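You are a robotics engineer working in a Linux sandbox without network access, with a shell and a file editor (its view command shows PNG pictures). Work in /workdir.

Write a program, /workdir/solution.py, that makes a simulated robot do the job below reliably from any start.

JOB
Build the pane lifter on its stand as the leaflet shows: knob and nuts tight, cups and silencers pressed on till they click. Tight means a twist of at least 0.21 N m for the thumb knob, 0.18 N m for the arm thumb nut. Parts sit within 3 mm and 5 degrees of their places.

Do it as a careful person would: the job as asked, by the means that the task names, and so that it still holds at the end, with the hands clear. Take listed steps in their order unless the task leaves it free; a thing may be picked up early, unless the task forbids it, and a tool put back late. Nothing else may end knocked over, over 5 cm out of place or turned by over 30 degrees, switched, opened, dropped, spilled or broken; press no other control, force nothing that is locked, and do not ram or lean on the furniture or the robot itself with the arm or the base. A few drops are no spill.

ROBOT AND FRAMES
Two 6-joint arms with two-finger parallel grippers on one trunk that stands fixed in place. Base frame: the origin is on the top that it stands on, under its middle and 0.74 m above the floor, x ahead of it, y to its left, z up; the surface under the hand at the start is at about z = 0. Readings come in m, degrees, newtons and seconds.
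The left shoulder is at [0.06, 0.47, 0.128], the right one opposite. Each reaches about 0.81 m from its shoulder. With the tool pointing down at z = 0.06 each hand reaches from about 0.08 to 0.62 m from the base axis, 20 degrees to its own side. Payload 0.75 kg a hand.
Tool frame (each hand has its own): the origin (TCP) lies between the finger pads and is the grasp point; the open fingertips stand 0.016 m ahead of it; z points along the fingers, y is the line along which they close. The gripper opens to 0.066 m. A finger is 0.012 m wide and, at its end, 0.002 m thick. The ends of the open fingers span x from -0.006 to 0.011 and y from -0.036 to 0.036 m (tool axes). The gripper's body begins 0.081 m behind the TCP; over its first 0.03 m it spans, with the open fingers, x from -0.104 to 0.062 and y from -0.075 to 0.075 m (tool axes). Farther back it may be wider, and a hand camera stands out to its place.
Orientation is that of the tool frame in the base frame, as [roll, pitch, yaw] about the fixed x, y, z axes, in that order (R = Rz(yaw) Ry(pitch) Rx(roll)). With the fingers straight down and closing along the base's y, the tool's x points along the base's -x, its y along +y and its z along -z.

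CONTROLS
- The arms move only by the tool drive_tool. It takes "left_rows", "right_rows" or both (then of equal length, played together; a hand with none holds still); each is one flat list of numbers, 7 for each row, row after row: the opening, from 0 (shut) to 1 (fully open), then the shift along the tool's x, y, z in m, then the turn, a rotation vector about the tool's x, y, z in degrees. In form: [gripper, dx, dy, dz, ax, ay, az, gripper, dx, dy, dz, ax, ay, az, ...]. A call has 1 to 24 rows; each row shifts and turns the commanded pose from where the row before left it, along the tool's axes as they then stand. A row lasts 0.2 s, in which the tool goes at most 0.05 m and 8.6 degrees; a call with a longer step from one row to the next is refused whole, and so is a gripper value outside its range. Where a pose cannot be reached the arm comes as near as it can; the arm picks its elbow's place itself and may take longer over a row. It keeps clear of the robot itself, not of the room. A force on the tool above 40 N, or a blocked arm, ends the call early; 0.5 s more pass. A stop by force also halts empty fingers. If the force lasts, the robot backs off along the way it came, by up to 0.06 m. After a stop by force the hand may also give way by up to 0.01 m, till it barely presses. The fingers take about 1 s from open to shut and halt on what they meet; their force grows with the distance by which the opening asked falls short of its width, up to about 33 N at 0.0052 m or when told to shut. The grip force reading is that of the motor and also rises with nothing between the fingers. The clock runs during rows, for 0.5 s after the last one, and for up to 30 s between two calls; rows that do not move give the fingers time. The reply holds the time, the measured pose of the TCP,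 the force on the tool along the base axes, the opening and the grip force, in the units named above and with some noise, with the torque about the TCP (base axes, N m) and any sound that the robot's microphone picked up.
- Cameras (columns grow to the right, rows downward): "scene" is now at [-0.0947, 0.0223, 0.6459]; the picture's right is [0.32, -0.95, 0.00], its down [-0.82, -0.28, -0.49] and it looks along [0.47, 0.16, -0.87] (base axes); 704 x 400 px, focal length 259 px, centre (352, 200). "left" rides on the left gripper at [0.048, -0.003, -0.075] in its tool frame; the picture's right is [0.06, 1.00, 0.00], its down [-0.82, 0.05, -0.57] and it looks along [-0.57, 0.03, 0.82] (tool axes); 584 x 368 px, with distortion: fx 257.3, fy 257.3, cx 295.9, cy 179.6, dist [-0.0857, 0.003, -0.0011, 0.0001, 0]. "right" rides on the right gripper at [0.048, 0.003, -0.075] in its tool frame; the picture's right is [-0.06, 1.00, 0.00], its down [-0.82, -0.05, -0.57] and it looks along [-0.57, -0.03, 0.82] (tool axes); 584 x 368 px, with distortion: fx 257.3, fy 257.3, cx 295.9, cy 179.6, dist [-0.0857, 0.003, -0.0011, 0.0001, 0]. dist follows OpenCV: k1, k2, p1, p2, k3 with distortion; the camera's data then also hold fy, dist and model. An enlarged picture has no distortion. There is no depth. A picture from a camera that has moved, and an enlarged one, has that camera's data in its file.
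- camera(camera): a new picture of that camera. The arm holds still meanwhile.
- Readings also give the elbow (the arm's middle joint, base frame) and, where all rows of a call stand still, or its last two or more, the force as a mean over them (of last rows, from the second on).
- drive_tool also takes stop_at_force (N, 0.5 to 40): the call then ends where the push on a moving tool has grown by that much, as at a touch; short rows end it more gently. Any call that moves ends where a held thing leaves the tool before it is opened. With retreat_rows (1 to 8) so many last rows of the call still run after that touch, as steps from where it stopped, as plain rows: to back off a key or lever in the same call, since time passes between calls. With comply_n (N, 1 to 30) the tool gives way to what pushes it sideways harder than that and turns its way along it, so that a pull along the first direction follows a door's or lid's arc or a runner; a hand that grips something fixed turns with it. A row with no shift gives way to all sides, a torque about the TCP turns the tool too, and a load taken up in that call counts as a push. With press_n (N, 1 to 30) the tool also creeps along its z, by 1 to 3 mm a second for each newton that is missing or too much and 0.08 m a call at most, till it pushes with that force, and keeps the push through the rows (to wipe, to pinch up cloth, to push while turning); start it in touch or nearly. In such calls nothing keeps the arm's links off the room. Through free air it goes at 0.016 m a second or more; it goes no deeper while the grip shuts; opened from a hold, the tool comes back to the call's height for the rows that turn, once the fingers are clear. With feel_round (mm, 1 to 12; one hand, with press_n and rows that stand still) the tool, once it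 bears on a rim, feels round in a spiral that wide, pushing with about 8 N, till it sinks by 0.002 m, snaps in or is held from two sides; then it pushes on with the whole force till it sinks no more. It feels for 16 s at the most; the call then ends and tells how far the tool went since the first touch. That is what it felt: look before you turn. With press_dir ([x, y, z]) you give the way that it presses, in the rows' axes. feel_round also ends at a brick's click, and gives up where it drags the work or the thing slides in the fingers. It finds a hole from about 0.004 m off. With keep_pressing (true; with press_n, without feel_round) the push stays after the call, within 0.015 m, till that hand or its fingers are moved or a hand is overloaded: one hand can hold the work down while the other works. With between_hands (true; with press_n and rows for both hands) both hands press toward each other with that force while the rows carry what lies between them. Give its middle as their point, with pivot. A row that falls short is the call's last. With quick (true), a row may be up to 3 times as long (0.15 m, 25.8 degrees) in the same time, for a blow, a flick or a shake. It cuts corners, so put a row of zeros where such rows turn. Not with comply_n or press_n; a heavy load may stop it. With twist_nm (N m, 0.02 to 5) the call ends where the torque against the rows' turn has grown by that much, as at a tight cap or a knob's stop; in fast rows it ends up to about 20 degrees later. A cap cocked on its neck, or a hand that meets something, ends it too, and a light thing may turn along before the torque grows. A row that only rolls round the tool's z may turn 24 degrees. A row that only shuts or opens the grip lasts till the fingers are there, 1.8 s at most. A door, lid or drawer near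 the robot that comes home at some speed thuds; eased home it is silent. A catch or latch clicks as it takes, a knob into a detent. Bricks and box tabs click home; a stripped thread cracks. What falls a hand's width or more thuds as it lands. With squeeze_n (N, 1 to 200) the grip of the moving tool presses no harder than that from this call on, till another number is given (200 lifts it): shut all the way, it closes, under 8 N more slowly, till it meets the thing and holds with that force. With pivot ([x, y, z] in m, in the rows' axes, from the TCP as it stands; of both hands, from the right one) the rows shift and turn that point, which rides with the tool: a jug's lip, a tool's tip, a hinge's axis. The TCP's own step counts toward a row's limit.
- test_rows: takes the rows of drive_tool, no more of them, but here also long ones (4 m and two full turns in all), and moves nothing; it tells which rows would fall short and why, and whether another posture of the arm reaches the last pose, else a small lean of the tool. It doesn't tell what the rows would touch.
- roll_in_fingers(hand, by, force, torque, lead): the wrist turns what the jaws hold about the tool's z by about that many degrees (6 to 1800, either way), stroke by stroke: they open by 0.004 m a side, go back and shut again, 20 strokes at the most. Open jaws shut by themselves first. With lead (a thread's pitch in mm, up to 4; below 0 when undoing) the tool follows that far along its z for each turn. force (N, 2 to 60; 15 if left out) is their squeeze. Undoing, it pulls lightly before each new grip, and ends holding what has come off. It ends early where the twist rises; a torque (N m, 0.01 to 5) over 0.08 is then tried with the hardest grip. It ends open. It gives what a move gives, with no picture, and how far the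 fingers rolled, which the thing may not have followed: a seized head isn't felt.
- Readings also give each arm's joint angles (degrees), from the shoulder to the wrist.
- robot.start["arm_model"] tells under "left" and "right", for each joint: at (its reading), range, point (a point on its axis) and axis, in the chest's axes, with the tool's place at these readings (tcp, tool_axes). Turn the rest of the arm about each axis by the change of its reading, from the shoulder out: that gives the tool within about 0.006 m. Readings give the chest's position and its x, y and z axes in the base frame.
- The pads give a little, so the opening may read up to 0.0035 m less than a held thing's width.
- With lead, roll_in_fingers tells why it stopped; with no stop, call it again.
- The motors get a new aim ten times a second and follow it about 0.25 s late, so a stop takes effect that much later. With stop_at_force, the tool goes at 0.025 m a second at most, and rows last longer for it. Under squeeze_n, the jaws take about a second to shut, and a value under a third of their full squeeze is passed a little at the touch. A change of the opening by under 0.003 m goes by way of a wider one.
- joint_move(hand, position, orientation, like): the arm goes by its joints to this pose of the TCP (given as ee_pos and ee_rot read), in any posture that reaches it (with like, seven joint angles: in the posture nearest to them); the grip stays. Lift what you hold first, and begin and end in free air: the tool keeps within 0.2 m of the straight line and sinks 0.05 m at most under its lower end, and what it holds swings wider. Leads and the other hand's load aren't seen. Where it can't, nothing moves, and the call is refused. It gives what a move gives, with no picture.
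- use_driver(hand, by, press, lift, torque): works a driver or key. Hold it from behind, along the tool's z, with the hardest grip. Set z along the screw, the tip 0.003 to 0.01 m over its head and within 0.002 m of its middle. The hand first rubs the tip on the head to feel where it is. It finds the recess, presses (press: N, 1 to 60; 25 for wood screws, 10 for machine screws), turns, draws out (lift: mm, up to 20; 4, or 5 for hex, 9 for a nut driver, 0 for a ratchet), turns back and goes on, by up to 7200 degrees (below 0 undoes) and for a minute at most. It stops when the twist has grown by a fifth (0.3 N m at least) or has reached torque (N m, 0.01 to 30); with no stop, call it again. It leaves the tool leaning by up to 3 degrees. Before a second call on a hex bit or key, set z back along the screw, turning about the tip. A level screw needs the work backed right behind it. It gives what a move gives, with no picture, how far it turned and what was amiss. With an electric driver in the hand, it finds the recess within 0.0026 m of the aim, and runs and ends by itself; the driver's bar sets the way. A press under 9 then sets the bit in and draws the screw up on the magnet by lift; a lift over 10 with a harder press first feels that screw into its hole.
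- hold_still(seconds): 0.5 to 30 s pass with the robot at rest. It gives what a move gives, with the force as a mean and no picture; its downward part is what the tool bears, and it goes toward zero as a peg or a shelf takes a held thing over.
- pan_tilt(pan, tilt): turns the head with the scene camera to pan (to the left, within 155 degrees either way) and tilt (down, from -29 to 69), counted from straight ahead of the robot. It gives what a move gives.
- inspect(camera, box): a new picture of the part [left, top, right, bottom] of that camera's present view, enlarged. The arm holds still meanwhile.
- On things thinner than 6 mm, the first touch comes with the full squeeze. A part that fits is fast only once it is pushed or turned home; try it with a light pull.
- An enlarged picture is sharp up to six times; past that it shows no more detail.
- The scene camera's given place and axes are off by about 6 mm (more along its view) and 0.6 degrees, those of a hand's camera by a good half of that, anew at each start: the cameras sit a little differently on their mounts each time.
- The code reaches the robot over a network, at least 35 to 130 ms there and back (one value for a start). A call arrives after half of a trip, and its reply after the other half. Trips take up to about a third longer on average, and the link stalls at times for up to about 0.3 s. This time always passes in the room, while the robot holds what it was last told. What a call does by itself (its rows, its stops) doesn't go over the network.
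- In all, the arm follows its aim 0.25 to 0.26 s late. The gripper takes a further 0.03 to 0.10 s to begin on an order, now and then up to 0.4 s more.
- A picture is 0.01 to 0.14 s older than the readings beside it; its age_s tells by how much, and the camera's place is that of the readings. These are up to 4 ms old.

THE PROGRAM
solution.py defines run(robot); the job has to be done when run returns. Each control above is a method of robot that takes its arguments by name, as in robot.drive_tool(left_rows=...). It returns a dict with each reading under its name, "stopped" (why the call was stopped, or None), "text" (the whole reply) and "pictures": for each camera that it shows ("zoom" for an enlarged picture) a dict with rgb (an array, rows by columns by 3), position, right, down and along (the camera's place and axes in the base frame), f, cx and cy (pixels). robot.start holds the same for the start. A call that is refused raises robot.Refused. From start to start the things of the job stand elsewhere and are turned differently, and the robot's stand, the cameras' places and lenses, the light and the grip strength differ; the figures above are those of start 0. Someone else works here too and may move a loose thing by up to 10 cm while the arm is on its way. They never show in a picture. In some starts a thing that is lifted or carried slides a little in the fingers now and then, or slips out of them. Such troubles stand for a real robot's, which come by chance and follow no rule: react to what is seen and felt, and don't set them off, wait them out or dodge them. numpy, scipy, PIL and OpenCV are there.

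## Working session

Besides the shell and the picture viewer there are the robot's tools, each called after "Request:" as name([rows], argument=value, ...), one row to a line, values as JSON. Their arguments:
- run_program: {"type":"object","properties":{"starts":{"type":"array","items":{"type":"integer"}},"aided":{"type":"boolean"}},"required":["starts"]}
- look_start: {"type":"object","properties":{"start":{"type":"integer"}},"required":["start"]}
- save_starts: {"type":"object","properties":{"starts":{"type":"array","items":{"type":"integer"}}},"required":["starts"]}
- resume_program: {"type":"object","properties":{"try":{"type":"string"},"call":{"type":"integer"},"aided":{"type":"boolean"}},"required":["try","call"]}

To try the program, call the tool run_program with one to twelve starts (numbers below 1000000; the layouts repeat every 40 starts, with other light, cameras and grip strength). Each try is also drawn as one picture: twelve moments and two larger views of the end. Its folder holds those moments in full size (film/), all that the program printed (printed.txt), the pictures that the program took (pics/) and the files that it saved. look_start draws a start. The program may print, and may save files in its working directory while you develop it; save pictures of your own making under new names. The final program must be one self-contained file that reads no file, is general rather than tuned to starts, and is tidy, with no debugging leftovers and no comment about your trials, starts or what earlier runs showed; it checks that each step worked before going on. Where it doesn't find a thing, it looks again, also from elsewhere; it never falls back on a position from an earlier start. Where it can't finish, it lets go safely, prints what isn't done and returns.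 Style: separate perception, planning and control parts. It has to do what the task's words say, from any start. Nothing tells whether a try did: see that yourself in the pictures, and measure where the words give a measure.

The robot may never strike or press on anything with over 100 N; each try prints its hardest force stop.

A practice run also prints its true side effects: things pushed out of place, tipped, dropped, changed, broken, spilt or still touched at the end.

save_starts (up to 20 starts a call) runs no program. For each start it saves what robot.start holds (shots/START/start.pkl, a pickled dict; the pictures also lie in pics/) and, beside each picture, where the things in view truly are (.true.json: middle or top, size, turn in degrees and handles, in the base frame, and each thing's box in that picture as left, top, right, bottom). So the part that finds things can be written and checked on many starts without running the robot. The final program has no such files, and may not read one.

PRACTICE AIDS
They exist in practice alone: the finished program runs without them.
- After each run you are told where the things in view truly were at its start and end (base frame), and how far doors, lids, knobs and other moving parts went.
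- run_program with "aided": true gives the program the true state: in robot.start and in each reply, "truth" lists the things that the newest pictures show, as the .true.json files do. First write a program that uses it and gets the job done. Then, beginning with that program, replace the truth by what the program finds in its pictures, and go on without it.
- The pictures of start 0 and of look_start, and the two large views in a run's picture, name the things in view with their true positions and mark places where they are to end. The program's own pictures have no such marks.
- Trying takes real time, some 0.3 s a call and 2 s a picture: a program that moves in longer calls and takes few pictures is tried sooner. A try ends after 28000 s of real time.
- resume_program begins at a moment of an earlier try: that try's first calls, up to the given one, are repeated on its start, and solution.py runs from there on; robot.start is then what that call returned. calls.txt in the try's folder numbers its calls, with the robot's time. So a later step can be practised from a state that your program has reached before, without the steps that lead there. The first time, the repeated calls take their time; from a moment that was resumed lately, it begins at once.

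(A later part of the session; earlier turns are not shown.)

```bash
cd /workdir; wc -l parts/*.py; ls; ls runs | tail -30
```

```text
   276 parts/a_geom.py
   232 parts/b_models.py
   364 parts/c_vision.py
   374 parts/d_world.py
   446 parts/e_plan.py
   151 parts/f_control.py
   488 parts/g_job.py
  2331 total
build.py
dev
parts
pics
runs
shots
solution.py
src
start0
033_start11
033_start18
033_start8
034_start0
034_start11
034_start18
035_start0
035_start11
036_start1
036_start10
036_start12
036_start2
036_start3
036_start4
036_start5
036_start6
036_start7
036_start9
037_start0
037_start12
037_start13
037_start14
037_start17
037_start19
037_start41
037_start43
037_start47
037_start49
037_start50
037_start8
```

```bash
cd /workdir; cat parts/g_job.py
```

```text
# ======================================================================================
# The job
# ======================================================================================

class Unfinished(Exception):
    """The job cannot be brought to its end."""


class Scout:
    """Moves the arms through free air and takes the pictures that the world model needs."""

    TABLE = np.array([(0, 0.45, 0), (0, -0.45, 0), (0.3, 0.68, 0), (0.3, -0.68, 0), (0.72, 0.6, 0), (0.72, -0.6, 0)])

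    def __init__(self, robot, world, planner):
        self.world, self.planner, self.link = world, planner, Link(robot, world)
        self.hands = {arm: Hand(self.link, arm) for arm in world.arms.values()}
        self.parked = set()

    def travel(self, arm, goal):
        route = self.planner.route(arm, goal)
        if route is None:
            raise Setback(f"the {arm.side} arm has no clear route")
        self.parked.discard(arm)
        self.hands[arm].follow(route)

    def park(self, but=None):
        for arm in self.hands:
            if arm is not but and arm not in self.parked:
                self.travel(arm, self.planner.parking(arm))
                self.parked.add(arm)

    def go(self, arm, goal):
        """Takes one arm to a pose, with the other out of its way."""
        self.park(but=arm)
        self.travel(arm, goal)

    def look(self, arm, around=False):
        """Takes a picture with the hand's camera and returns the known things in it; `around` also seeks new ones."""
        view = self.link.picture(arm.side)
        found = self.world.observe(view, arm)
        if around:
            self.world.discover(view, arm)
        return found

    def visit(self, arm, point, roll=0.0, distance=0.23):
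        """Looks at a point from above, if the arm can get there."""
        goal = self.planner.viewpoint(arm, point, roll * DEGREE, distance)
        if goal is None:
            return {}
        try:
            self.hands[arm].opening = FULL_OPENING
            self.go(arm, goal)
        except Setback as setback:
            print(f"No view from there: {setback}")
            return {}
        return self.look(arm, around=True)

    def nearest_arm(self, point):
        return min(self.hands, key=lambda arm: np.linalg.norm(point - arm.linkage.shoulder))

    def scan(self, pan=0, tilt=58):
        """Looks over the table with the scene camera, at the whole and then at enlarged tiles."""
        self.park()
        self.link.move("pan_tilt", pan=pan, tilt=tilt)
        whole = self.link.picture("scene")
        self.world.observe(whole)
        for kinds in ([LEAFLET], [STAND], [BEAM, EJECTOR, CROSS_ARM]):
            self.world.discover(whole, kinds=kinds)
        corners = whole.project(apply(inverse(whole.given_pose), self.TABLE))
        size, low, high = whole.size / 3, np.maximum(corners.min(0), 0), np.minimum(corners.max(0), whole.size)
        columns, rows = np.ceil((high - low - size) / (size - 0.13 * whole.focal)).astype(int) + 1
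        for top in np.linspace(low[1], high[1] - size[1], rows):
            for left in np.linspace(low[0], high[0] - size[0], columns):
                tile = self.link.picture("scene", (left, top, left + size[0], top + size[1]))
                self.world.observe(tile)
                self.world.discover(tile)

    def calibrate(self, stand):
        """Learns each arm's errors from views of the stand and the table in several postures."""
        for arm in sorted(self.hands, key=lambda arm: arm.linkage.shoulder[1]):
            side = np.sign(arm.linkage.shoulder[1])
            for roll in (0, 90 * side, -90 * side):
                self.visit(arm, stand.middle(), roll)
            self.visit(arm, np.array([0.2, 0.24 * side, 0]), -150 * side)
            self.visit(arm, np.array([0.4, 0.36 * side, 0]))
        self.world.settle()

    def search(self, is_found):
        """Looks in ever more ways until the test holds."""
        stands = [stand.pose() for stand in self.world.things(STAND)]
        points = [apply(pose, (x, y, 0)) for pose in stands for x in (0.09, -0.09) for y in (0.09, -0.09)]
        points += [np.array([x, y, 0]) for y in (-0.5, -0.25, 0, 0.25, 0.5) for x in (0.15, 0.35, 0.55)]
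        looks = [partial(self.scan, 0, 58), partial(self.scan, 30, 50), partial(self.scan, -30, 50)]
        looks += [partial(self.visit, self.nearest_arm(point), point, roll) for roll in (0, 160) for point in points]
        for look in looks:
            if is_found():
                return True
            look()
        return is_found()


class Job:
    """Fills the places in the leaflet's order, and tries each step anew after a setback."""

    ACTIONS = 16                     # the most picks, deliveries and repairs for one place
    OFFSETS = np.array([(0, 0), (0, 0), (9, 0), (-4.5, 8), (-4.5, -8), (-14, 0), (7, 12), (7, -12)]) * 0.1 * MM
    GRIPPED = (np.array([0.8, 0.3, 0.8]), np.array([0.8, 1, 0.4]))      # how far things may move, in mm and degrees
    NUDGED = (np.array([0.3, 0.3, 0.1]), np.array([0.15, 0.15, 0.3]))
    SEATED = (np.array([1, 1, 1.2]), np.array([1, 1, 1.5]))

    def __init__(self, robot):
        self.world = World(robot.start)
        self.stand, self.places = leaflet_order()
        self.planner = Planner(self.world, self.places)
        self.scout = Scout(robot, self.world, self.planner)
        self.hands, self.link = self.scout.hands, self.scout.link
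        self.deliveries = 0          # how often the held part has been brought somewhere in vain

    def work(self):
        if not self.scout.search(lambda: self.world.things(STAND)):
            raise Unfinished("the stand was not found")
        self.stand.body = self.world.things(STAND)[0]
        self.scout.calibrate(self.stand.body)
        self.scout.search(self.world.is_complete)
        self.clear_site()
        for place in self.places:
            self.fill(place)

    def finish(self):
        """Sets down whatever is held, takes the hands away and tells what is not done."""
        for arm in self.hands:
            for _ in range(3):
                if arm.held:
                    self.attempt(self.bring, arm, True)
        for _ in range(3):
            self.attempt(self.scout.park)
        missing = [place.name for place in self.places if not place.is_done]
        print("Not done: " + ", ".join(missing) if missing else "The pane lifter is built.")

    def first_place(self, kind):
        return min((place for place in self.places if place.kind is kind), key=lambda place: place.is_done)

    def holder(self):
        return next((arm for arm in self.hands if arm.held), None)

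    def clear_site(self):
        """Sets aside the parts that the growing lifter would cover."""
        for body in self.world.things(state="loose"):
            for _ in range(3):
                if self.holder() is None and body in self.world.bodies and self.planner.is_in_the_way(body):
                    self.attempt(self.fetch, self.first_place(body.kind), [body], True)
                if self.holder():
                    self.attempt(self.bring, self.holder(), True)

    def fill(self, place):
        for _ in range(self.ACTIONS):
            arm = self.holder()
            if arm is not None:
                self.attempt(self.bring, arm, arm.held.kind is not place.kind or self.deliveries >= 2)
            elif place.body:
                self.attempt(self.mend, place)
            elif self.scout.search(lambda: self.world.things(place.kind, "loose")):
                self.attempt(self.fetch, place, self.world.things(place.kind, "loose"))
            else:
                raise Unfinished(f"no part was found for the {place.name}")
            if place.is_done:
                return
        raise Unfinished(f"the {place.name} would not go on")

    # Setbacks --------------------------------------------------------------------------

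    def attempt(self, action, *arguments):
        known = len(self.world.bodies)
        try:
            action(*arguments)
        except Setback as setback:
            print(f"Setback: {setback}")
            try:
                for arm in self.hands:
                    if arm not in self.scout.parked:
                        self.back_off(arm)
                if len(self.world.bodies) < known:
                    self.scout.scan()
            except Setback as further:
                print(f"Setback while backing off: {further}")

    def back_off(self, arm):
        """Notes what a hand has lost, opens it if it is empty and lifts it clear."""
        hand = self.hands[arm]
        hand.relax()
        if arm.held and not self.still_holds(arm):
            self.world.forget(arm.held)
        if arm.held is None and hand.opening == 0:
            hand.set_opening(arm.width + self.planner.GAP)
        if arm.tool()[2, 3] < 0.16:
            self.rise(arm, max(0.11 - arm.tool()[2, 3], 0.045))
        self.scout.look(arm, around=True)

    def mend(self, place):
        """Looks anew at a part that was left unfinished at its place; screws it on, accepts it or takes it off."""
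        body, arm = place.body, self.planner.taker(place)[1]
        for spread, roll in ((1, 0), (2, 90), (4, -90)):
            self.world.move(body, place.base.body, place.local, "mounted", spread ** 2 * scatter(*self.SEATED))
            self.world.estimate.loosen(body, scatter(UP * place.thread / MM, 0))
            if body in self.scout.visit(arm, body.middle(), roll, 0.17):
                break
        else:
            place.body = None
            self.world.forget(body)
            raise Setback(f"the {place.name} is not at its place")
        aside, height, _ = place.misfit(body)
        if place.twist and aside < 3 * MM and height < place.thread + 2 * MM:
            self.resume_screwing(arm, place)
        elif self.link.has_clicked if place.clicks else place.is_filled():
            place.is_done = True
        else:
            place.body = None
            self.world.move(body, None, body.pose(), "loose", scatter(1, 1))
            self.fetch(place, [body])

    # Small moves -----------------------------------------------------------------------

    def rise(self, arm, height, way=UP):
        line = self.planner.line(arm, arm.tool(), shifted(arm.tool(), way * height))
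        if any(joints is None for joints in line):
            raise Setback(f"the {arm.side} arm cannot rise")
        self.hands[arm].follow([line])

    def aim(self, arm, delivery, height):
        return self.planner.carrying(arm, delivery.goal(height))

    def lower(self, arm, delivery, start, end, gently):
        """Lowers the held part from one height to another or till it rests, in short steps down to `gently`."""
        hand, goal, lag = self.hands[arm], start, 0.0
        while goal > end and lag < 2.5 * MM and not self.link.has_clicked:
            goal = max(goal - (2 * MM if goal > gently or goal < end + 5 * MM else 4 * MM), end)
            lag = -hand.step(self.aim(arm, delivery, goal))[2]
            if lag > 2.5 * MM and goal > end and not self.link.has_clicked:
                lag = -hand.step(self.aim(arm, delivery, goal), push=3)[2]

    def let_go(self, arm, kind):
        self.hands[arm].relax()
        self.hands[arm].set_opening(self.planner.opening(kind))

    def still_holds(self, arm):
        return arm.width > arm.held.kind.width * 0.6

    def check_load(self, arm):
        """Measures how the held part lies in the fingers, where it may have slid. False if it cannot be made out."""
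        body = arm.held
        for spread in (1, 3):
            if not self.still_holds(arm):
                raise Setback(f"the {body.kind.name} has slipped out of the fingers")
            self.world.let_slide(body, spread)
            if body in self.scout.look(arm):
                return True
        return False

    # Taking a part ---------------------------------------------------------------------

    def fetch(self, place, bodies, aside=False):
        grasp = self.planner.fetch(place, bodies, aside)
        if grasp is None:
            for body in bodies:
                self.scout.visit(self.scout.nearest_arm(body.middle()), body.middle(), 0, 0.18)
            raise Setback(f"there is no way to take a {place.kind.name}")
        self.pick(grasp)

    def pick(self, grasp):
        arm, body, kind, hand = grasp.arm, grasp.body, grasp.body.kind, self.hands[grasp.arm]

        def tool_at(height):
            return self.planner.near(arm, shifted(body.pose() @ grasp.local, grasp.way * height))

        self.planner.failures.setdefault(body, []).append(tool_at(0)[:3, :3])
        hand.opening = self.planner.opening(kind)
        self.scout.go(arm, tool_at(self.planner.HOVER))
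        self.sight(arm, body)
        if not self.planner.is_clear(grasp):
            raise Setback(f"the way to the {kind.name} is not clear")
        for height in (28 * MM, 15 * MM, 5 * MM):
            hand.step(tool_at(height))
        self.sight(arm, body)
        hand.reach(tool_at(0), 0.7 * MM)
        hand.relax()
        hand.set_opening(0)
        if abs(arm.width - kind.width) > 2.5 * MM + 0.06 * kind.width:
            self.world.unsettle(body)
            raise Setback(f"the fingers closed to {arm.width / MM:.0f} mm, which is no {kind.name}")
        held = in_fingers(kind, inverse(arm.tool()) @ body.pose())
        self.world.move(body, arm.fingers, held, "held", scatter(*self.GRIPPED, kind.grip_point))
        self.deliveries = 0
        self.rise(arm, self.planner.HOVER, grasp.way)
        del self.planner.failures[body]

    def sight(self, arm, body):
        """Makes sure by a close look that a loose part is where and what it was taken for."""
        found = self.scout.look(arm, around=True)
        if body in self.world.bodies and body not in found:
            self.world.unsettle(body)
            found = self.scout.look(arm)
        if body not in found or body not in self.world.bodies:
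            if body in self.world.bodies:
                self.world.forget(body)
                self.scout.look(arm, around=True)
            raise Setback(f"the {body.kind.name} is not as it was seen")

    # Bringing it somewhere -------------------------------------------------------------

    def bring(self, arm, aside):
        self.deliveries += 1
        self.link.has_clicked = False
        delivery = self.planner.deliver(arm, self.first_place(arm.held.kind), arm.held.local, aside)[1]
        if delivery is None:
            raise Setback(f"there is nowhere to bring the {arm.held.kind.name}")
        if delivery.place:
            self.mount(arm, delivery)
        else:
            self.put_down(arm, delivery)

    def put_down(self, arm, delivery):
        body = arm.held
        self.scout.go(arm, self.aim(arm, delivery, self.planner.HOVER))
        self.check_load(arm)
        self.scout.look(arm, around=True)
        if Space(self.world).around(body.kind.shape, delivery.pose) < 8 * MM:
            raise Setback("the chosen spot on the table is taken")
        self.hands[arm].step(self.aim(arm, delivery, 20 * MM))
        self.hands[arm].reach(self.aim(arm, delivery, 7 * MM), 1 * MM, tries=2)
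        self.lower(arm, delivery, 7 * MM, -3 * MM, 0)
        self.let_go(arm, body.kind)
        body.rest, body.detail = delivery.rest, 0.0
        pose = shifted(delivery.pose, (body.pose() - delivery.pose)[:3, 3] * (1, 1, 0))
        spread = table_scatter(body.kind.rests[body.rest], (3, 3, 0.3), (0.4, 0.4, 4))
        self.world.move(body, None, pose, "loose", spread)
        self.rise(arm, self.planner.HOVER)
        self.sight(arm, body)

    def mount(self, arm, delivery):
        place, body = delivery.place, arm.held
        for other in self.world.things(state="mounted"):
            self.world.estimate.loosen(other, scatter(*self.NUDGED))
        self.scout.go(arm, self.aim(arm, delivery, place.entries[0] + 30 * MM))
        if not self.check_load(arm):
            raise Setback(f"the {body.kind.name} cannot be made out in the fingers")
        try:
            self.insert(arm, delivery)
        except Setback:
            self.hands[arm].relax()
            if not self.still_holds(arm):
                self.seat(place, body)
            raise
        self.seat(place, body)
        if place.twist:
            self.screw(arm, place)
        else:
            self.let_go(arm, place.kind)
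        self.confirm(arm, place)

    def seat(self, place, body):
        place.body = body
        self.world.move(body, place.base.body, place.local, "mounted", scatter(*self.SEATED))

    def confirm(self, arm, place):
        """Lifts the open hand off a part and sees whether that sits in its place."""
        self.rise(arm, self.planner.HOVER)
        is_seen = place.body in self.scout.look(arm)
        place.is_done = self.link.has_clicked if place.clicks else is_seen and place.is_filled()
        if not place.is_done:
            raise Setback(f"the {place.name} does not seem to sit right")

    # Putting it on ---------------------------------------------------------------------

    def insert(self, arm, delivery):
        """Brings the held part down to its seat or its thread, and presses it home if it is one that clicks."""
        place = delivery.place
        self.hands[arm].step(self.aim(arm, delivery, place.entries[0] + 14 * MM))
        ends = [entry + 3 * MM for entry in place.entries[1:]] + [place.thread - 2 * MM]
        for entry, end in zip(place.entries, ends):
            enough = max(end + 4 * MM, entry - 4 * MM if place.clicks else entry - 8 * MM if place.kind is SLEEVE else 0)
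            self.enter(arm, delivery, entry, end, enough)
        if not self.link.has_clicked:
            self.check_load(arm)
            aside, height, angle = place.misfit(arm.held)
            if aside > 4 * MM or height > enough + 1 * MM or angle > 10 * DEGREE:
                raise Setback(f"the {place.name} has not gone on straight")
        if place.clicks:
            self.press(arm, delivery)

    def enter(self, arm, delivery, entry, end, enough):
        """Lowers the held part past a height at which it may catch, and tries a little to the side where it does."""
        hand, place = self.hands[arm], delivery.place
        is_free = entry == place.entries[0]
        for delivery.offset in self.OFFSETS:
            hand.reach(self.aim(arm, delivery, entry + 4 * MM), 0.8 * MM, tries=3 if is_free else 1)
            self.world.let_slide(arm.held, 0.33)
            self.scout.look(arm)
            hand.reach(self.aim(arm, delivery, entry + 2.5 * MM), 0.4 * MM, tries=4 if is_free else 1)
            self.lower(arm, delivery, entry + 2.5 * MM, end, entry - 4 * MM)
            if place.misfit(arm.held)[1] > enough and not self.link.has_clicked:
                self.feel(arm, delivery, entry, end)
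            if place.misfit(arm.held)[1] < enough or self.link.has_clicked:
                return
            hand.relax()
        raise Setback(f"the {place.name} keeps catching")

    def feel(self, arm, delivery, entry, end):
        """Rubs a part that has caught in growing circles, and follows it down where it drops in."""
        place = delivery.place
        caught = place.misfit(arm.held)[1]
        if caught > entry + 3 * MM:
            raise Setback(f"something is in the way of the {place.name}")
        for radius in (1.8 * MM, 3 * MM):
            self.hands[arm].rub(radius)
            height = place.misfit(arm.held)[1]
            if height < caught - 1.3 * MM:
                delivery.offset = (arm.held.pose() - place.seat())[:2, 3]
                self.lower(arm, delivery, height, end, entry - 4 * MM)
                return

    def press(self, arm, delivery):
        """Presses ever harder, with some rubbing in between, till the part clicks."""
        for pushes in ((6, 12, 18), (12, 24)):
            for push in pushes:
                if not self.link.has_clicked:
                    self.hands[arm].step(self.aim(arm, delivery, -1 * MM), push=push)
            if not self.link.has_clicked:
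                self.hands[arm].rub(1.5 * MM)
        if not self.link.has_clicked:
            raise Setback(f"the {delivery.place.name} does not click")

    def screw(self, arm, place):
        """Turns the gripped part on stroke by stroke until it is tight, and lets go of it."""
        hand, stroke = self.hands[arm], self.planner.STROKE
        for _ in range(14):
            is_tight = not hand.roll(stroke, twist=0.1) and self.tighten(hand, place)
            self.let_go(arm, place.kind)
            if is_tight:
                return
            hand.roll(-stroke)
            self.regrip(arm, place)
        raise Setback(f"the {place.name} does not get tight")

    def regrip(self, arm, place):
        hand, goal = self.hands[arm], self.planner.screwing(arm, place, heading(arm.tool()) + math.pi)
        error = goal[:3, 3] - arm.tool()[:3, 3]
        if np.hypot(*error[:2]) > 1.5 * MM or abs(error[2]) > 2.5 * MM:
            hand.reach(goal, 1 * MM, 1.8 * MM)
            hand.relax()
        hand.set_opening(0)
        if abs(arm.width - place.kind.width) > 4 * MM:
            raise Setback(f"the fingers have missed the {place.name}")

    def tighten(self, hand, place):
        """Turns on in small steps. True once the twist is well over what is asked, or the fingers slip above it."""
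        twists = [0.0]
        while len(twists) < 26 and hand.aim[5] < self.planner.STROKE + 8 * DEGREE:
            hand.roll(hand.aim[5] + 3 * DEGREE)
            twists.append(hand.twist() - place.twist)
            if np.mean(twists[-2:]) > 0.11 or sum(twist > 0.05 for twist in twists) > 8:
                return True
        return False

    def resume_screwing(self, arm, place):
        hand, out = self.hands[arm], place.seat()[:3, 3] - arm.linkage.shoulder

        def tool_at(height):
            return self.planner.near(arm, shifted(self.planner.screwing(arm, place, math.atan2(out[1], out[0])), UP * height))

        hand.opening = self.planner.opening(place.kind)
        self.scout.go(arm, tool_at(self.planner.HOVER))
        self.scout.look(arm)
        for height in (28 * MM, 15 * MM, 5 * MM):
            hand.step(tool_at(height))
        self.regrip(arm, place)
        hand.step(arm.tool(), push=4)
        self.seat(place, place.body)
        self.screw(arm, place)
        self.confirm(arm, place)


def run(robot):
    job = Job(robot)
    try:
        job.work()
    except (Unfinished, Setback) as reason:
        print(f"Stopping: {reason}")
    job.finish()
```

```bash
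cd /workdir; cat parts/e_plan.py
```

```text
# ======================================================================================
# Planning
# ======================================================================================

@dataclass(eq=False)
class Place:
    """Where a part belongs. Heights are counted up from its seat."""

    name: str
    kind: Kind
    base: "Place"                    # what bears the pegs or the port that it goes on
    local: np.ndarray
    entries: tuple = ()              # the heights at which it meets them
    thread: float = 0.0              # the height at which its thread begins
    twist: float = 0.0               # N m that make it tight
    clicks: bool = False
    body: Body = None                # the part that has been put there
    is_done: bool = False

    def seat(self):
        return self.base.pose() @ self.local

    def pose(self):
        return self.body.pose() if self.body else self.seat()

    def misfit(self, body):
        """How far a body lies beside the seat and above it, and by what angle it is turned from it."""
        pose = inverse(self.seat()) @ body.pose()
        angle = max(tilt(pose), 0 if self.kind.is_round else abs(wrap(heading(pose), math.pi)))
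        return np.hypot(*pose[:2, 3]), pose[2, 3], angle

    def is_filled(self):
        aside, height, angle = self.misfit(self.body)
        return aside < 2.5 * MM and abs(height) < 2.2 * MM and angle < 4.5 * DEGREE


def leaflet_order():
    """The stand, and the places in the order of the leaflet's steps."""
    def place(name, kind, base, x, z, *entries, **traits):
        local = flat(x * MM, 0, z * MM, 0 if kind.is_round else math.pi / 2)
        return Place(name, kind, base, local, tuple(entry * MM for entry in entries), **traits)

    sides = {"left": 1, "right": -1}
    stand = Place("stand", STAND, None, np.eye(4))
    beam = place("main beam", BEAM, stand, 0, 50, 45.5, 17)
    ejector = place("ejector", EJECTOR, stand, 0, 62, 33.5, 5)
    knob = place("thumb knob", KNOB, stand, 0, 84, 11.5, thread=8 * MM, twist=0.21)
    arms = [place(f"{side} cross arm", CROSS_ARM, beam, way * STUD, 12, 24, 4) for side, way in sides.items()]
    nuts = [place(f"{side} thumb nut", NUT, beam, way * STUD, 24, 11.4, thread=5.5 * MM, twist=0.18)
            for side, way in sides.items()]
    silencers = [place(f"{side} silencer", SILENCER, ejector, way * PORT, 12.8, 9.2, clicks=True)
                 for side, way in sides.items()]
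    posts = [(f"{end} {side}", arm, way * POST) for side, arm in zip(sides, arms) for end, way in (("far", -1), ("near", 1))]
    sleeves = [place(f"{name} sleeve", SLEEVE, arm, x, 15.7, 34.3) for name, arm, x in posts]
    cups = [place(f"{name} cup", CUP, arm, x, 40, 10, clicks=True) for name, arm, x in posts]
    return stand, [beam, ejector, knob, *arms, *nuts, *silencers, *sleeves, *cups]


def in_fingers(kind, pose):
    """A part's pose in the tool frame once the fingers have centred and squared it."""
    axes = about_y(math.atan2(pose[0, 2], pose[2, 2]))
    return frame(apply(pose, kind.grip_point) * (1, 0, 1) - axes @ kind.grip_point, axes)


def cheapest(candidates, price):
    """Of candidates (least cost, choice), the (cost, choice) that is cheapest with its further price added."""
    best = (math.inf, None)
    for least, choice in sorted(candidates, key=lambda candidate: candidate[0]):
        if least >= best[0] - 0.03:
            break
        cost = least + price(choice)
        if cost < best[0]:
            best = (cost, choice)
    return best


class Space:
    """Points on everything that stands in the way."""

    FAR, LINK_RADIUS = 30 * MM, 40 * MM
    SHY = 26 * MM                    # the robot keeps the gripper's body so far from itself

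    def __init__(self, world, without=None, planned=()):
        things = [(body.kind, body.pose()) for body in world.bodies if body is not without and body.state != "held"]
        things += [(place.kind, place.seat()) for place in planned if place.body is None]
        self.points = np.vstack([apply(pose, kind.skin) for kind, pose in things])
        self.high = self.points[self.points[:, 2] > 70 * MM]
        self.apart = self.points         # without what the part that is to be lifted already leans on
        if without:
            self.apart = self.points[without.kind.shape.gaps(apply(inverse(without.pose()), self.points)) > 7 * MM]
        self.robot = np.vstack([apply(body.pose(), body.kind.skin) for body in world.things(state="robot")])

    def around(self, shape, pose):
        return shape.distance(apply(inverse(pose), self.points), self.FAR)

    def clearance(self, arm, joints, tool, opening, load=None):
        """The room around the hand and the forearm, and around a load given as (kind, pose in the tool frame)."""
        shoulder, _, elbow, wrist = arm.linkage.chain(joints)[1][:4]
        room = min(self.around(finger_shape(opening), tool), self.around(GRIPPER_BODY, tool),
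                   apply(tool, GRIPPER_BODY.corners)[:, 2].min())
        room = min(room, GRIPPER_BODY.distance(apply(inverse(tool), self.robot), self.FAR + self.SHY) - self.SHY,
                   np.hypot(*(wrist - shoulder)[:2]) - 0.135)
        along = np.clip((self.high - wrist) @ (elbow - wrist) / arm.linkage.fore ** 2, 0, 0.8)
        gaps = np.linalg.norm(self.high - wrist - along[:, None] * (elbow - wrist), axis=1)
        room = min(room, gaps.min() - self.LINK_RADIUS)
        if load:
            shape, pose = load[0].shape, tool @ load[1]
            upper_arm = apply(inverse(pose), np.linspace(shoulder, elbow, 12))
            room = min(room, shape.distance(apply(inverse(pose), self.apart), self.FAR),
                       shape.distance(upper_arm, 0.1) - self.LINK_RADIUS)
        return room


@dataclass
class Grasp:
    arm: Arm
    body: Body
    local: np.ndarray                # the tool's pose in the body's frame
    way: np.ndarray                  # the direction from which the hand comes


@dataclass
class Delivery:
    """Where a held part goes: into its place, spun about its axis, or else onto the table."""

    pose: np.ndarray
    place: Place = None
    spin: np.ndarray = None
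    rest: str = "upright"
    offset: tuple = (0.0, 0.0)       # by so much it is aimed beside the place

    def goal(self, height):
        return shifted(self.place.seat() @ self.spin if self.place else self.pose, (*self.offset, height))


class Planner:
    """Chooses arms, grasps, places on the table and routes. Costs are in units of about one handover."""

    LEANS = np.radians([0, 15, -15, 30, -30, 45, -45])
    TURNS = np.radians(np.arange(0, 360, 15))
    GAP = 12 * MM                    # by so much the fingers open wider than a part
    HOVER = 45 * MM                  # the hand looks from so far above its goal
    STROKE = 158 * DEGREE            # screwing turns the last joint from minus this to this
    RANKS = {"upright": 0, "lying": 4, "edge": 4.5, "inverted": 8}      # what it costs to stand a part up from each rest

    def __init__(self, world, places):
        self.world, self.places = world, places
        self.takers = {}             # place: what mounting its part costs at best, and with which arm
        self.failures = {}           # body: the tool axes with which grasping it has failed

    def opening(self, kind):
        return round(kind.span + self.GAP, 3)

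    def joints(self, arm, tool, reserve=0.0):
        """The joint angles for a pose, or None unless they keep clear of the arm's limits."""
        joints = arm.joints_for(tool)
        if not arm.linkage.allows(joints, (3 + 3 * reserve) * DEGREE) or joints[4] < (12 + 8 * reserve) * DEGREE:
            return None
        return joints if joints[2] - arm.linkage.crank > (21 + 3 * reserve) * DEGREE else None

    def eased(self, arm, tool, most=12, reserve=0.0):
        """The pose, leaned about the fingertips by as few degrees as bring it within reach; else None."""
        tip = apply(tool, UP * FINGERTIP)
        axis = unit(np.cross(tip - arm.linkage.shoulder, UP))
        way = 1 if arm.linkage.stretch(tool) > 0.95 else -1 if tool[2, 2] > -0.9 else 0
        for lean in way * np.arange(0, most + 0.1, 0.5) if way else (0,):
            pose = turned(tool, turn(axis * lean * DEGREE), tip)
            if arm.linkage.stretch(pose) < 1.01 and self.joints(arm, pose, reserve) is not None:
                return pose
        return None

    def near(self, arm, tool):
        """The pose, eased where it has to be."""
        pose = self.eased(arm, tool)
        return tool if pose is None else pose

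    def carrying(self, arm, pose):
        """The tool's pose that puts the held part at a pose."""
        tool = self.near(arm, pose @ inverse(arm.held.local))
        return shifted(tool, (pose - tool @ arm.held.local)[:3, 3])

    def strain(self, arm, tool, care=1.0):
        """What a pose costs by its lean and, as far as care is needed, by the arm's stretch and the camera's slant."""
        lean = math.acos(max(min(-tool[2, 2], 1), -1)) / DEGREE
        slant = math.acos(max(min(-tool[2, :3] @ arm.mount[:3, 2], 1), -1)) / DEGREE
        stretch = arm.linkage.stretch(tool)
        if lean > 56 or stretch > 1.03:
            return math.inf
        return 0.3 * (lean / 30) ** 2 + care * (0.4 * (max(slant - 40, 0) / 25) ** 2 + (max(stretch - 0.93, 0) / 0.075) ** 2)

    def crowding(self, arm, space, tools, opening, load, reserve):
        """What it costs to pass through poses by how tight they are. The load counts from the second on."""
        room = math.inf
        for index, tool in enumerate(tools):
            if tool is None:
                return math.inf
            room = min(room, space.clearance(arm, arm.joints_for(tool), tool, opening, load if index else None))
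            if room < (1 + reserve) * MM:
                return math.inf
        return 1.2 * max(1 - room / (12 * MM), 0) ** 2

    def column(self, arm, tool, rises, reserve, way=UP, give=0):
        """Poses above one another. The lowest may be eased by `give` degrees, the higher ones by more."""
        return (self.eased(arm, shifted(tool, way * rise), give + rise / (6 * MM), reserve) for rise in rises)

    # Taking a part ---------------------------------------------------------------------

    def grasps(self, body):
        """All poses of the tool in which the fingers close level across the body."""
        kind, pose = body.kind, body.pose()
        if kind.is_round and abs(pose[2, 2]) > math.cos(25 * DEGREE):
            yaws = [yaw for yaw in self.TURNS if abs(about_z(yaw)[:, 1] @ pose[:3, 2]) < 0.1]
        else:
            along = pose[:3, 2 if kind.is_round else 0]
            yaws = math.atan2(along[1], along[0]) + np.array([0, math.pi])
        return [self.grip(kind, pose, yaw, lean) for yaw in yaws for lean in self.LEANS]

    def grip(self, kind, pose, yaw, lean):
        """The tool's pose at a part, with the fingertips clear of what the part lies on."""
        axes = downward(yaw, lean)
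        tool = frame(apply(pose, kind.grip_point) - axes @ (kind.pad * MM, 0, FINGERTIP - kind.bite * MM), axes)
        tips = apply(tool, [(-4 * MM, 0, FINGERTIP), (11 * MM, 0, FINGERTIP)])
        return shifted(tool, UP * max(apply(pose, kind.shape.corners)[:, 2].min() + 2.5 * MM - tips[:, 2].min(), 0))

    def take(self, body, onward, planned=(), reserve=1):
        """The cheapest (cost, Grasp) for a body, given what it costs to go on with it: onward(arm, pose in fingers)."""
        space, kind, candidates = Space(self.world, body, planned), body.kind, []
        for tool in self.grasps(body):
            local = inverse(body.pose()) @ tool
            held = in_fingers(kind, inverse(local))
            repeats = sum(np.trace(axes.T @ tool[:3, :3]) > 2.75 for axes in self.failures.get(body, []))
            for arm in self.world.arms.values():
                cost = self.strain(arm, tool) + 0.7 * repeats
                if cost < math.inf:
                    candidates.append((cost + onward(arm, held), Grasp(arm, body, local, UP)))
                    if tool[2, 2] > -0.9:
                        slanted = unit(UP / 4 - tool[:3, 2])
                        candidates.append((candidates[-1][0] + 0.5, Grasp(arm, body, local, slanted)))

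        return cheapest(candidates, lambda grasp: self.tightness(grasp, space, reserve))

    def tightness(self, grasp, space, reserve):
        """What a grasp costs by how little room the hand has on its way down and up."""
        kind, tool, held = grasp.body.kind, grasp.body.pose() @ grasp.local, inverse(grasp.local)
        if GRIPPER_BODY.distance(apply(held, kind.skin), Space.FAR) < 6 * MM:
            return math.inf
        tools = self.column(grasp.arm, tool, (0, 0.012, 0.028, self.HOVER, 0.07), reserve, grasp.way, 1 - reserve)
        is_on_pegs = grasp.body.pose()[2, 3] > 45 * MM
        return self.crowding(grasp.arm, space, tools, self.opening(kind), None if is_on_pegs else (kind, held), reserve)

    def is_clear(self, grasp):
        return self.tightness(grasp, Space(self.world, grasp.body), reserve=0) < math.inf

    def fetch(self, place, bodies, aside=False):
        """The best Grasp of one of the bodies for a place, or to set one aside; None if there is none."""
        known = {}

        def onward(arm, held):
            key = (arm, round(math.atan2(held[0, 2], held[2, 2]) / (5 * DEGREE)))
            if key not in known:
                known[key] = self.deliver(arm, place, held, aside, reserve=1)[0]
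            return known[key]

        def preference(cost, grasp):
            spans = [np.linalg.norm(grasp.body.grip_point() - arm.linkage.shoulder) for arm in self.world.arms.values()]
            return cost - 0.2 * max(spans) + 2 * max(1.25 - grasp.body.score, 0)

        for reserve in (1, 0.3):
            options = [option for option in (self.take(body, onward, reserve=reserve) for body in bodies) if option[1]]
            if options:
                return min(options, key=lambda option: preference(*option))[1]
        return None

    def is_in_the_way(self, body):
        """Whether the parts mounted before it would leave the hand too little room to take a body."""
        last = max(index for index, place in enumerate(self.places) if place.kind is body.kind)
        gaps = [cKDTree(apply(place.seat(), place.kind.skin)).query(apply(body.pose(), body.kind.skin))[0].min()
                for place in self.places[:last] if place.body is None]
        if not 8 * MM < min(gaps, default=1) < 0.13:
            return min(gaps, default=1) <= 8 * MM
        later = self.take(body, lambda arm, held: 0, self.places[:last])[0]
        return later > 0.7 and later > self.take(body, lambda arm, held: 0)[0] + 0.3

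    # Bringing it somewhere -------------------------------------------------------------

    def deliver(self, arm, place, held, aside=False, reserve=0):
        """The cheapest (cost, Delivery) for a part that the arm holds so."""
        if aside:
            return self.setting_down(arm, place, held, None, reserve)
        direct = self.mounting(arm, place, held, reserve)
        if direct[0] < 1:
            return direct
        further, taker = self.taker(place)
        cost, delivery = self.setting_down(arm, place, held, taker, reserve)
        return (cost + further, delivery) if cost + further + 0.3 * (1 - reserve) < direct[0] else direct

    def mounting(self, arm, place, held, reserve):
        space, seat, candidates = Space(self.world), place.seat(), []
        if -held[2, 2] < math.cos((10 if place.twist else 38 if place.clicks else 90) * DEGREE):
            return math.inf, None
        out = seat[:3, 3] - arm.linkage.shoulder
        for angle in self.TURNS if place.kind.is_round else (0, math.pi):
            spin = flat(0, 0, 0, angle)
            tool = seat @ spin @ inverse(held)
            cost = self.strain(arm, shifted(tool, UP * place.entries[0]), care=2)
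            if place.twist:          # the first stroke should be a whole one
                roll = wrap(math.atan2(out[1], out[0]) + math.pi - heading(tool))
                cost += max(abs(roll + self.STROKE) - 10 * DEGREE, 0) / (60 * DEGREE)
            else:                    # the camera should see what bears the part
                cost += 0.08 * (1 - tool[:2, 0] @ unit(place.base.pose()[:2, 3] - seat[:2, 3]))
            candidates.append((cost, Delivery(seat @ spin, place, spin)))

        def price(delivery):
            rises = (0, place.entries[0] / 2, place.entries[0], place.entries[0] + 0.03)
            tools = list(self.column(arm, delivery.pose @ inverse(held), rises, reserve, give=5 - reserve))
            if any(tool is None for tool in tools):
                return math.inf
            bent = np.linalg.norm(difference(delivery.pose @ inverse(held), tools[2])[3:]) / DEGREE
            if bent > (6 if place.twist else 1.6) - reserve:
                return math.inf
            return 0.1 * bent + self.crowding(arm, space, tools, self.opening(place.kind), None, reserve) / 3

        return cheapest(candidates, price)

    def screwing(self, arm, place, yaw):
        """The tool's pose at a part that is on its thread."""
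        return self.near(arm, self.grip(place.kind, shifted(place.seat(), UP * place.thread / 3), yaw, 0))

    def taker(self, place):
        """What it costs at best to mount a part, and the arm that can do so."""
        if place not in self.takers:
            holds = [in_fingers(place.kind, inverse(self.grip(place.kind, np.eye(4), 0, lean))) for lean in self.LEANS[:5]]
            self.takers[place] = min(((min(self.mounting(arm, place, held, 1)[0] for held in holds), arm)
                                      for arm in self.world.arms.values()), key=lambda option: option[0])
        return self.takers[place]

    def free_spots(self, arm, kind, taker, space):
        """Spots on the table with their costs and distances from the arm's shoulder, the cheapest first."""
        spots = np.mgrid[0.08:0.52:0.02, -0.4:0.41:0.02].reshape(2, -1).T
        room = cKDTree(space.points[:, :2]).query(spots)[0] - kind.span / 2
        own, other = (np.linalg.norm(spots - one.linkage.shoulder[:2], axis=1) for one in (arm, taker or arm))
        costs = np.maximum(1 - room / 0.06, 0) ** 2 + 0.3 * own + 10 * np.maximum(other - 0.52, 0)
        costs += 10 * np.maximum(0.28 - np.minimum(own, other), 0)
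        return [(spots[index], costs[index], own[index]) for index in np.argsort(costs)
                if room[index] > 0.02 and other[index] < 0.66]

    def setting_down(self, arm, place, held, taker, reserve):
        """The cheapest way onto the table, as upright as can be: for an arm that takes it again, or else aside."""
        kind, space = place.kind, Space(self.world, planned=() if taker else self.places)
        spots, candidates = self.free_spots(arm, kind, taker, space), []
        for rest, resting in kind.rests.items():
            for lying in [resting] + [resting @ flat(0, 0, 0, math.pi)] * (rest != "upright"):
                tool = lying @ inverse(held)
                if tool[2, 2] > -math.cos(56 * DEGREE) or abs(tool[2, 1]) > 0.2:
                    continue
                reach = 0.57 + arm.linkage.hand * np.hypot(*tool[:2, 2])
                for spot, cost, _ in [entry for entry in spots if entry[2] < reach][:30]:
                    for yaw in self.TURNS[::2]:
                        pose = flat(*spot, 0, yaw) @ lying
                        strain = self.strain(arm, pose @ inverse(held), care=0.2)
                        candidates.append((1 + self.RANKS[rest] + cost + strain, Delivery(pose, rest=rest)))

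        def price(delivery):
            tools = self.column(arm, delivery.pose @ inverse(held), (0, 0, 0.02, self.HOVER), reserve)
            return self.crowding(arm, space, tools, self.opening(kind), (kind, held), reserve)

        return cheapest(candidates, price)

    # Moving through free air -----------------------------------------------------------

    def at_radius(self, arm, tool, least, most):
        """The pose shifted toward or away from the arm's shoulder till it lies within these distances of it."""
        out = (tool[:3, 3] - arm.linkage.shoulder) * (1, 1, 0)
        return shifted(tool, unit(out) * np.clip(np.linalg.norm(out), least, most) - out)

    def within_reach(self, arm, tool):
        """The joint angles for a pose, or for the nearest that the arm reaches on the way to an easy one."""
        nearer = self.at_radius(arm, tool, 0.36, 0.36)
        upright = frame(nearer[:3, 3], turn(np.cross(tool[:3, 2], -UP)) @ tool[:3, :3])
        for easy in (nearer, upright):
            step = difference(tool, easy)
            for share in np.linspace(0, 1, int(np.linalg.norm(step * (1, 1, 1, 0.2, 0.2, 0.2)) / 0.005) + 1):
                pose = self.eased(arm, tool @ nudge(step * share))
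                if pose is not None:
                    return arm.joints_for(pose)
        return None

    def line(self, arm, start, end):
        """Joint angles along the straight line between two poses."""
        step = difference(start, end)
        count = math.ceil(max(np.linalg.norm(step[:3]) / 0.02, np.linalg.norm(step[3:]) / (7 * DEGREE), 1e-6))
        return [self.within_reach(arm, start @ nudge(step * (index + 1) / count)) for index in range(count)]

    def route(self, arm, goal):
        """The legs of the lowest clear route to a pose: up, across and down. None if there is none."""
        space, start = Space(self.world), arm.tool()
        load = arm.held and (arm.held.kind, arm.held.local)
        lowest = max(start[2, 3], goal[2, 3]) if np.linalg.norm(start[:3, 3] - goal[:3, 3]) < 0.15 else 0.08
        heights = [lowest] + [height for height in (0.12, 0.16, 0.19, 0.22, 0.26, 0.31) if height > lowest]
        best = (3 * MM, None)
        for height in heights:
            for radii in ((0, 1), (0.3, 0.46), (0.34, 0.36)):
                tops = [shifted(pose, UP * max(height - pose[2, 3], 0)) for pose in (start, goal)]
                across = self.crossing(arm, tops, radii, height)
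                if across is None:
                    continue
                room = math.inf
                for joints in across[::-1]:
                    room = min(room, space.clearance(arm, joints, arm.tool(joints), round(arm.width, 3), load))
                    if room <= best[0]:
                        break
                legs = [self.line(arm, start, tops[0]), across, self.line(arm, tops[1], goal)]
                if room > best[0] and all(joints is not None for leg in legs for joints in leg):
                    best = (room, [leg for leg in legs if len(leg) > 1 or leg is legs[2]])
                if best[0] > 18 * MM:
                    return best[1]
        return best[1]

    def crossing(self, arm, ends, radii, height):
        """Joint angles from one pose to the other, by the joints, no lower than a height and between two radii."""
        stations = [ends[0], *(self.at_radius(arm, end, *radii) for end in ends), ends[1]]
        stations = [self.within_reach(arm, station) for station in stations]
        if any(station is None for station in stations):
            return None
        path = stations[:1]
        for start, end in zip(stations, stations[1:]):
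            change = difference(arm.tool(start), arm.tool(end))
            count = math.ceil(max(np.linalg.norm(change[:3]) / 0.033, np.abs(end - start).max() / (7 * DEGREE)))
            for share in (np.arange(count) + 1) / max(count, 1):
                tool = arm.tool(start + share * (end - start))
                path.append(self.within_reach(arm, shifted(tool, UP * max(height - tool[2, 3], 0))))
        return None if any(joints is None for joints in path) else path

    def parking(self, arm):
        return frame(arm.linkage.shoulder * (1, 1, 0) + (0.26, 0, 0.3), downward(0))

    def viewpoint(self, arm, point, roll, distance=0.23):
        """A pose with a clear view of a point, the hand rolled by an angle from its usual stance, or None."""
        out = point - arm.linkage.shoulder
        space = Space(self.world)
        for lean in np.radians([0, 20] if np.hypot(*out[:2]) < 0.45 else [20, 0]):
            axes = downward(math.atan2(out[1], out[0]), lean) @ about_z(roll)
            joints = self.within_reach(arm, frame(point - axes @ (arm.mount[:3, 3] + (-distance / 3, 0, distance)), axes))
            if joints is not None and space.clearance(arm, joints, arm.tool(joints), FULL_OPENING) > 25 * MM:
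                return arm.tool(joints)
        return None
```

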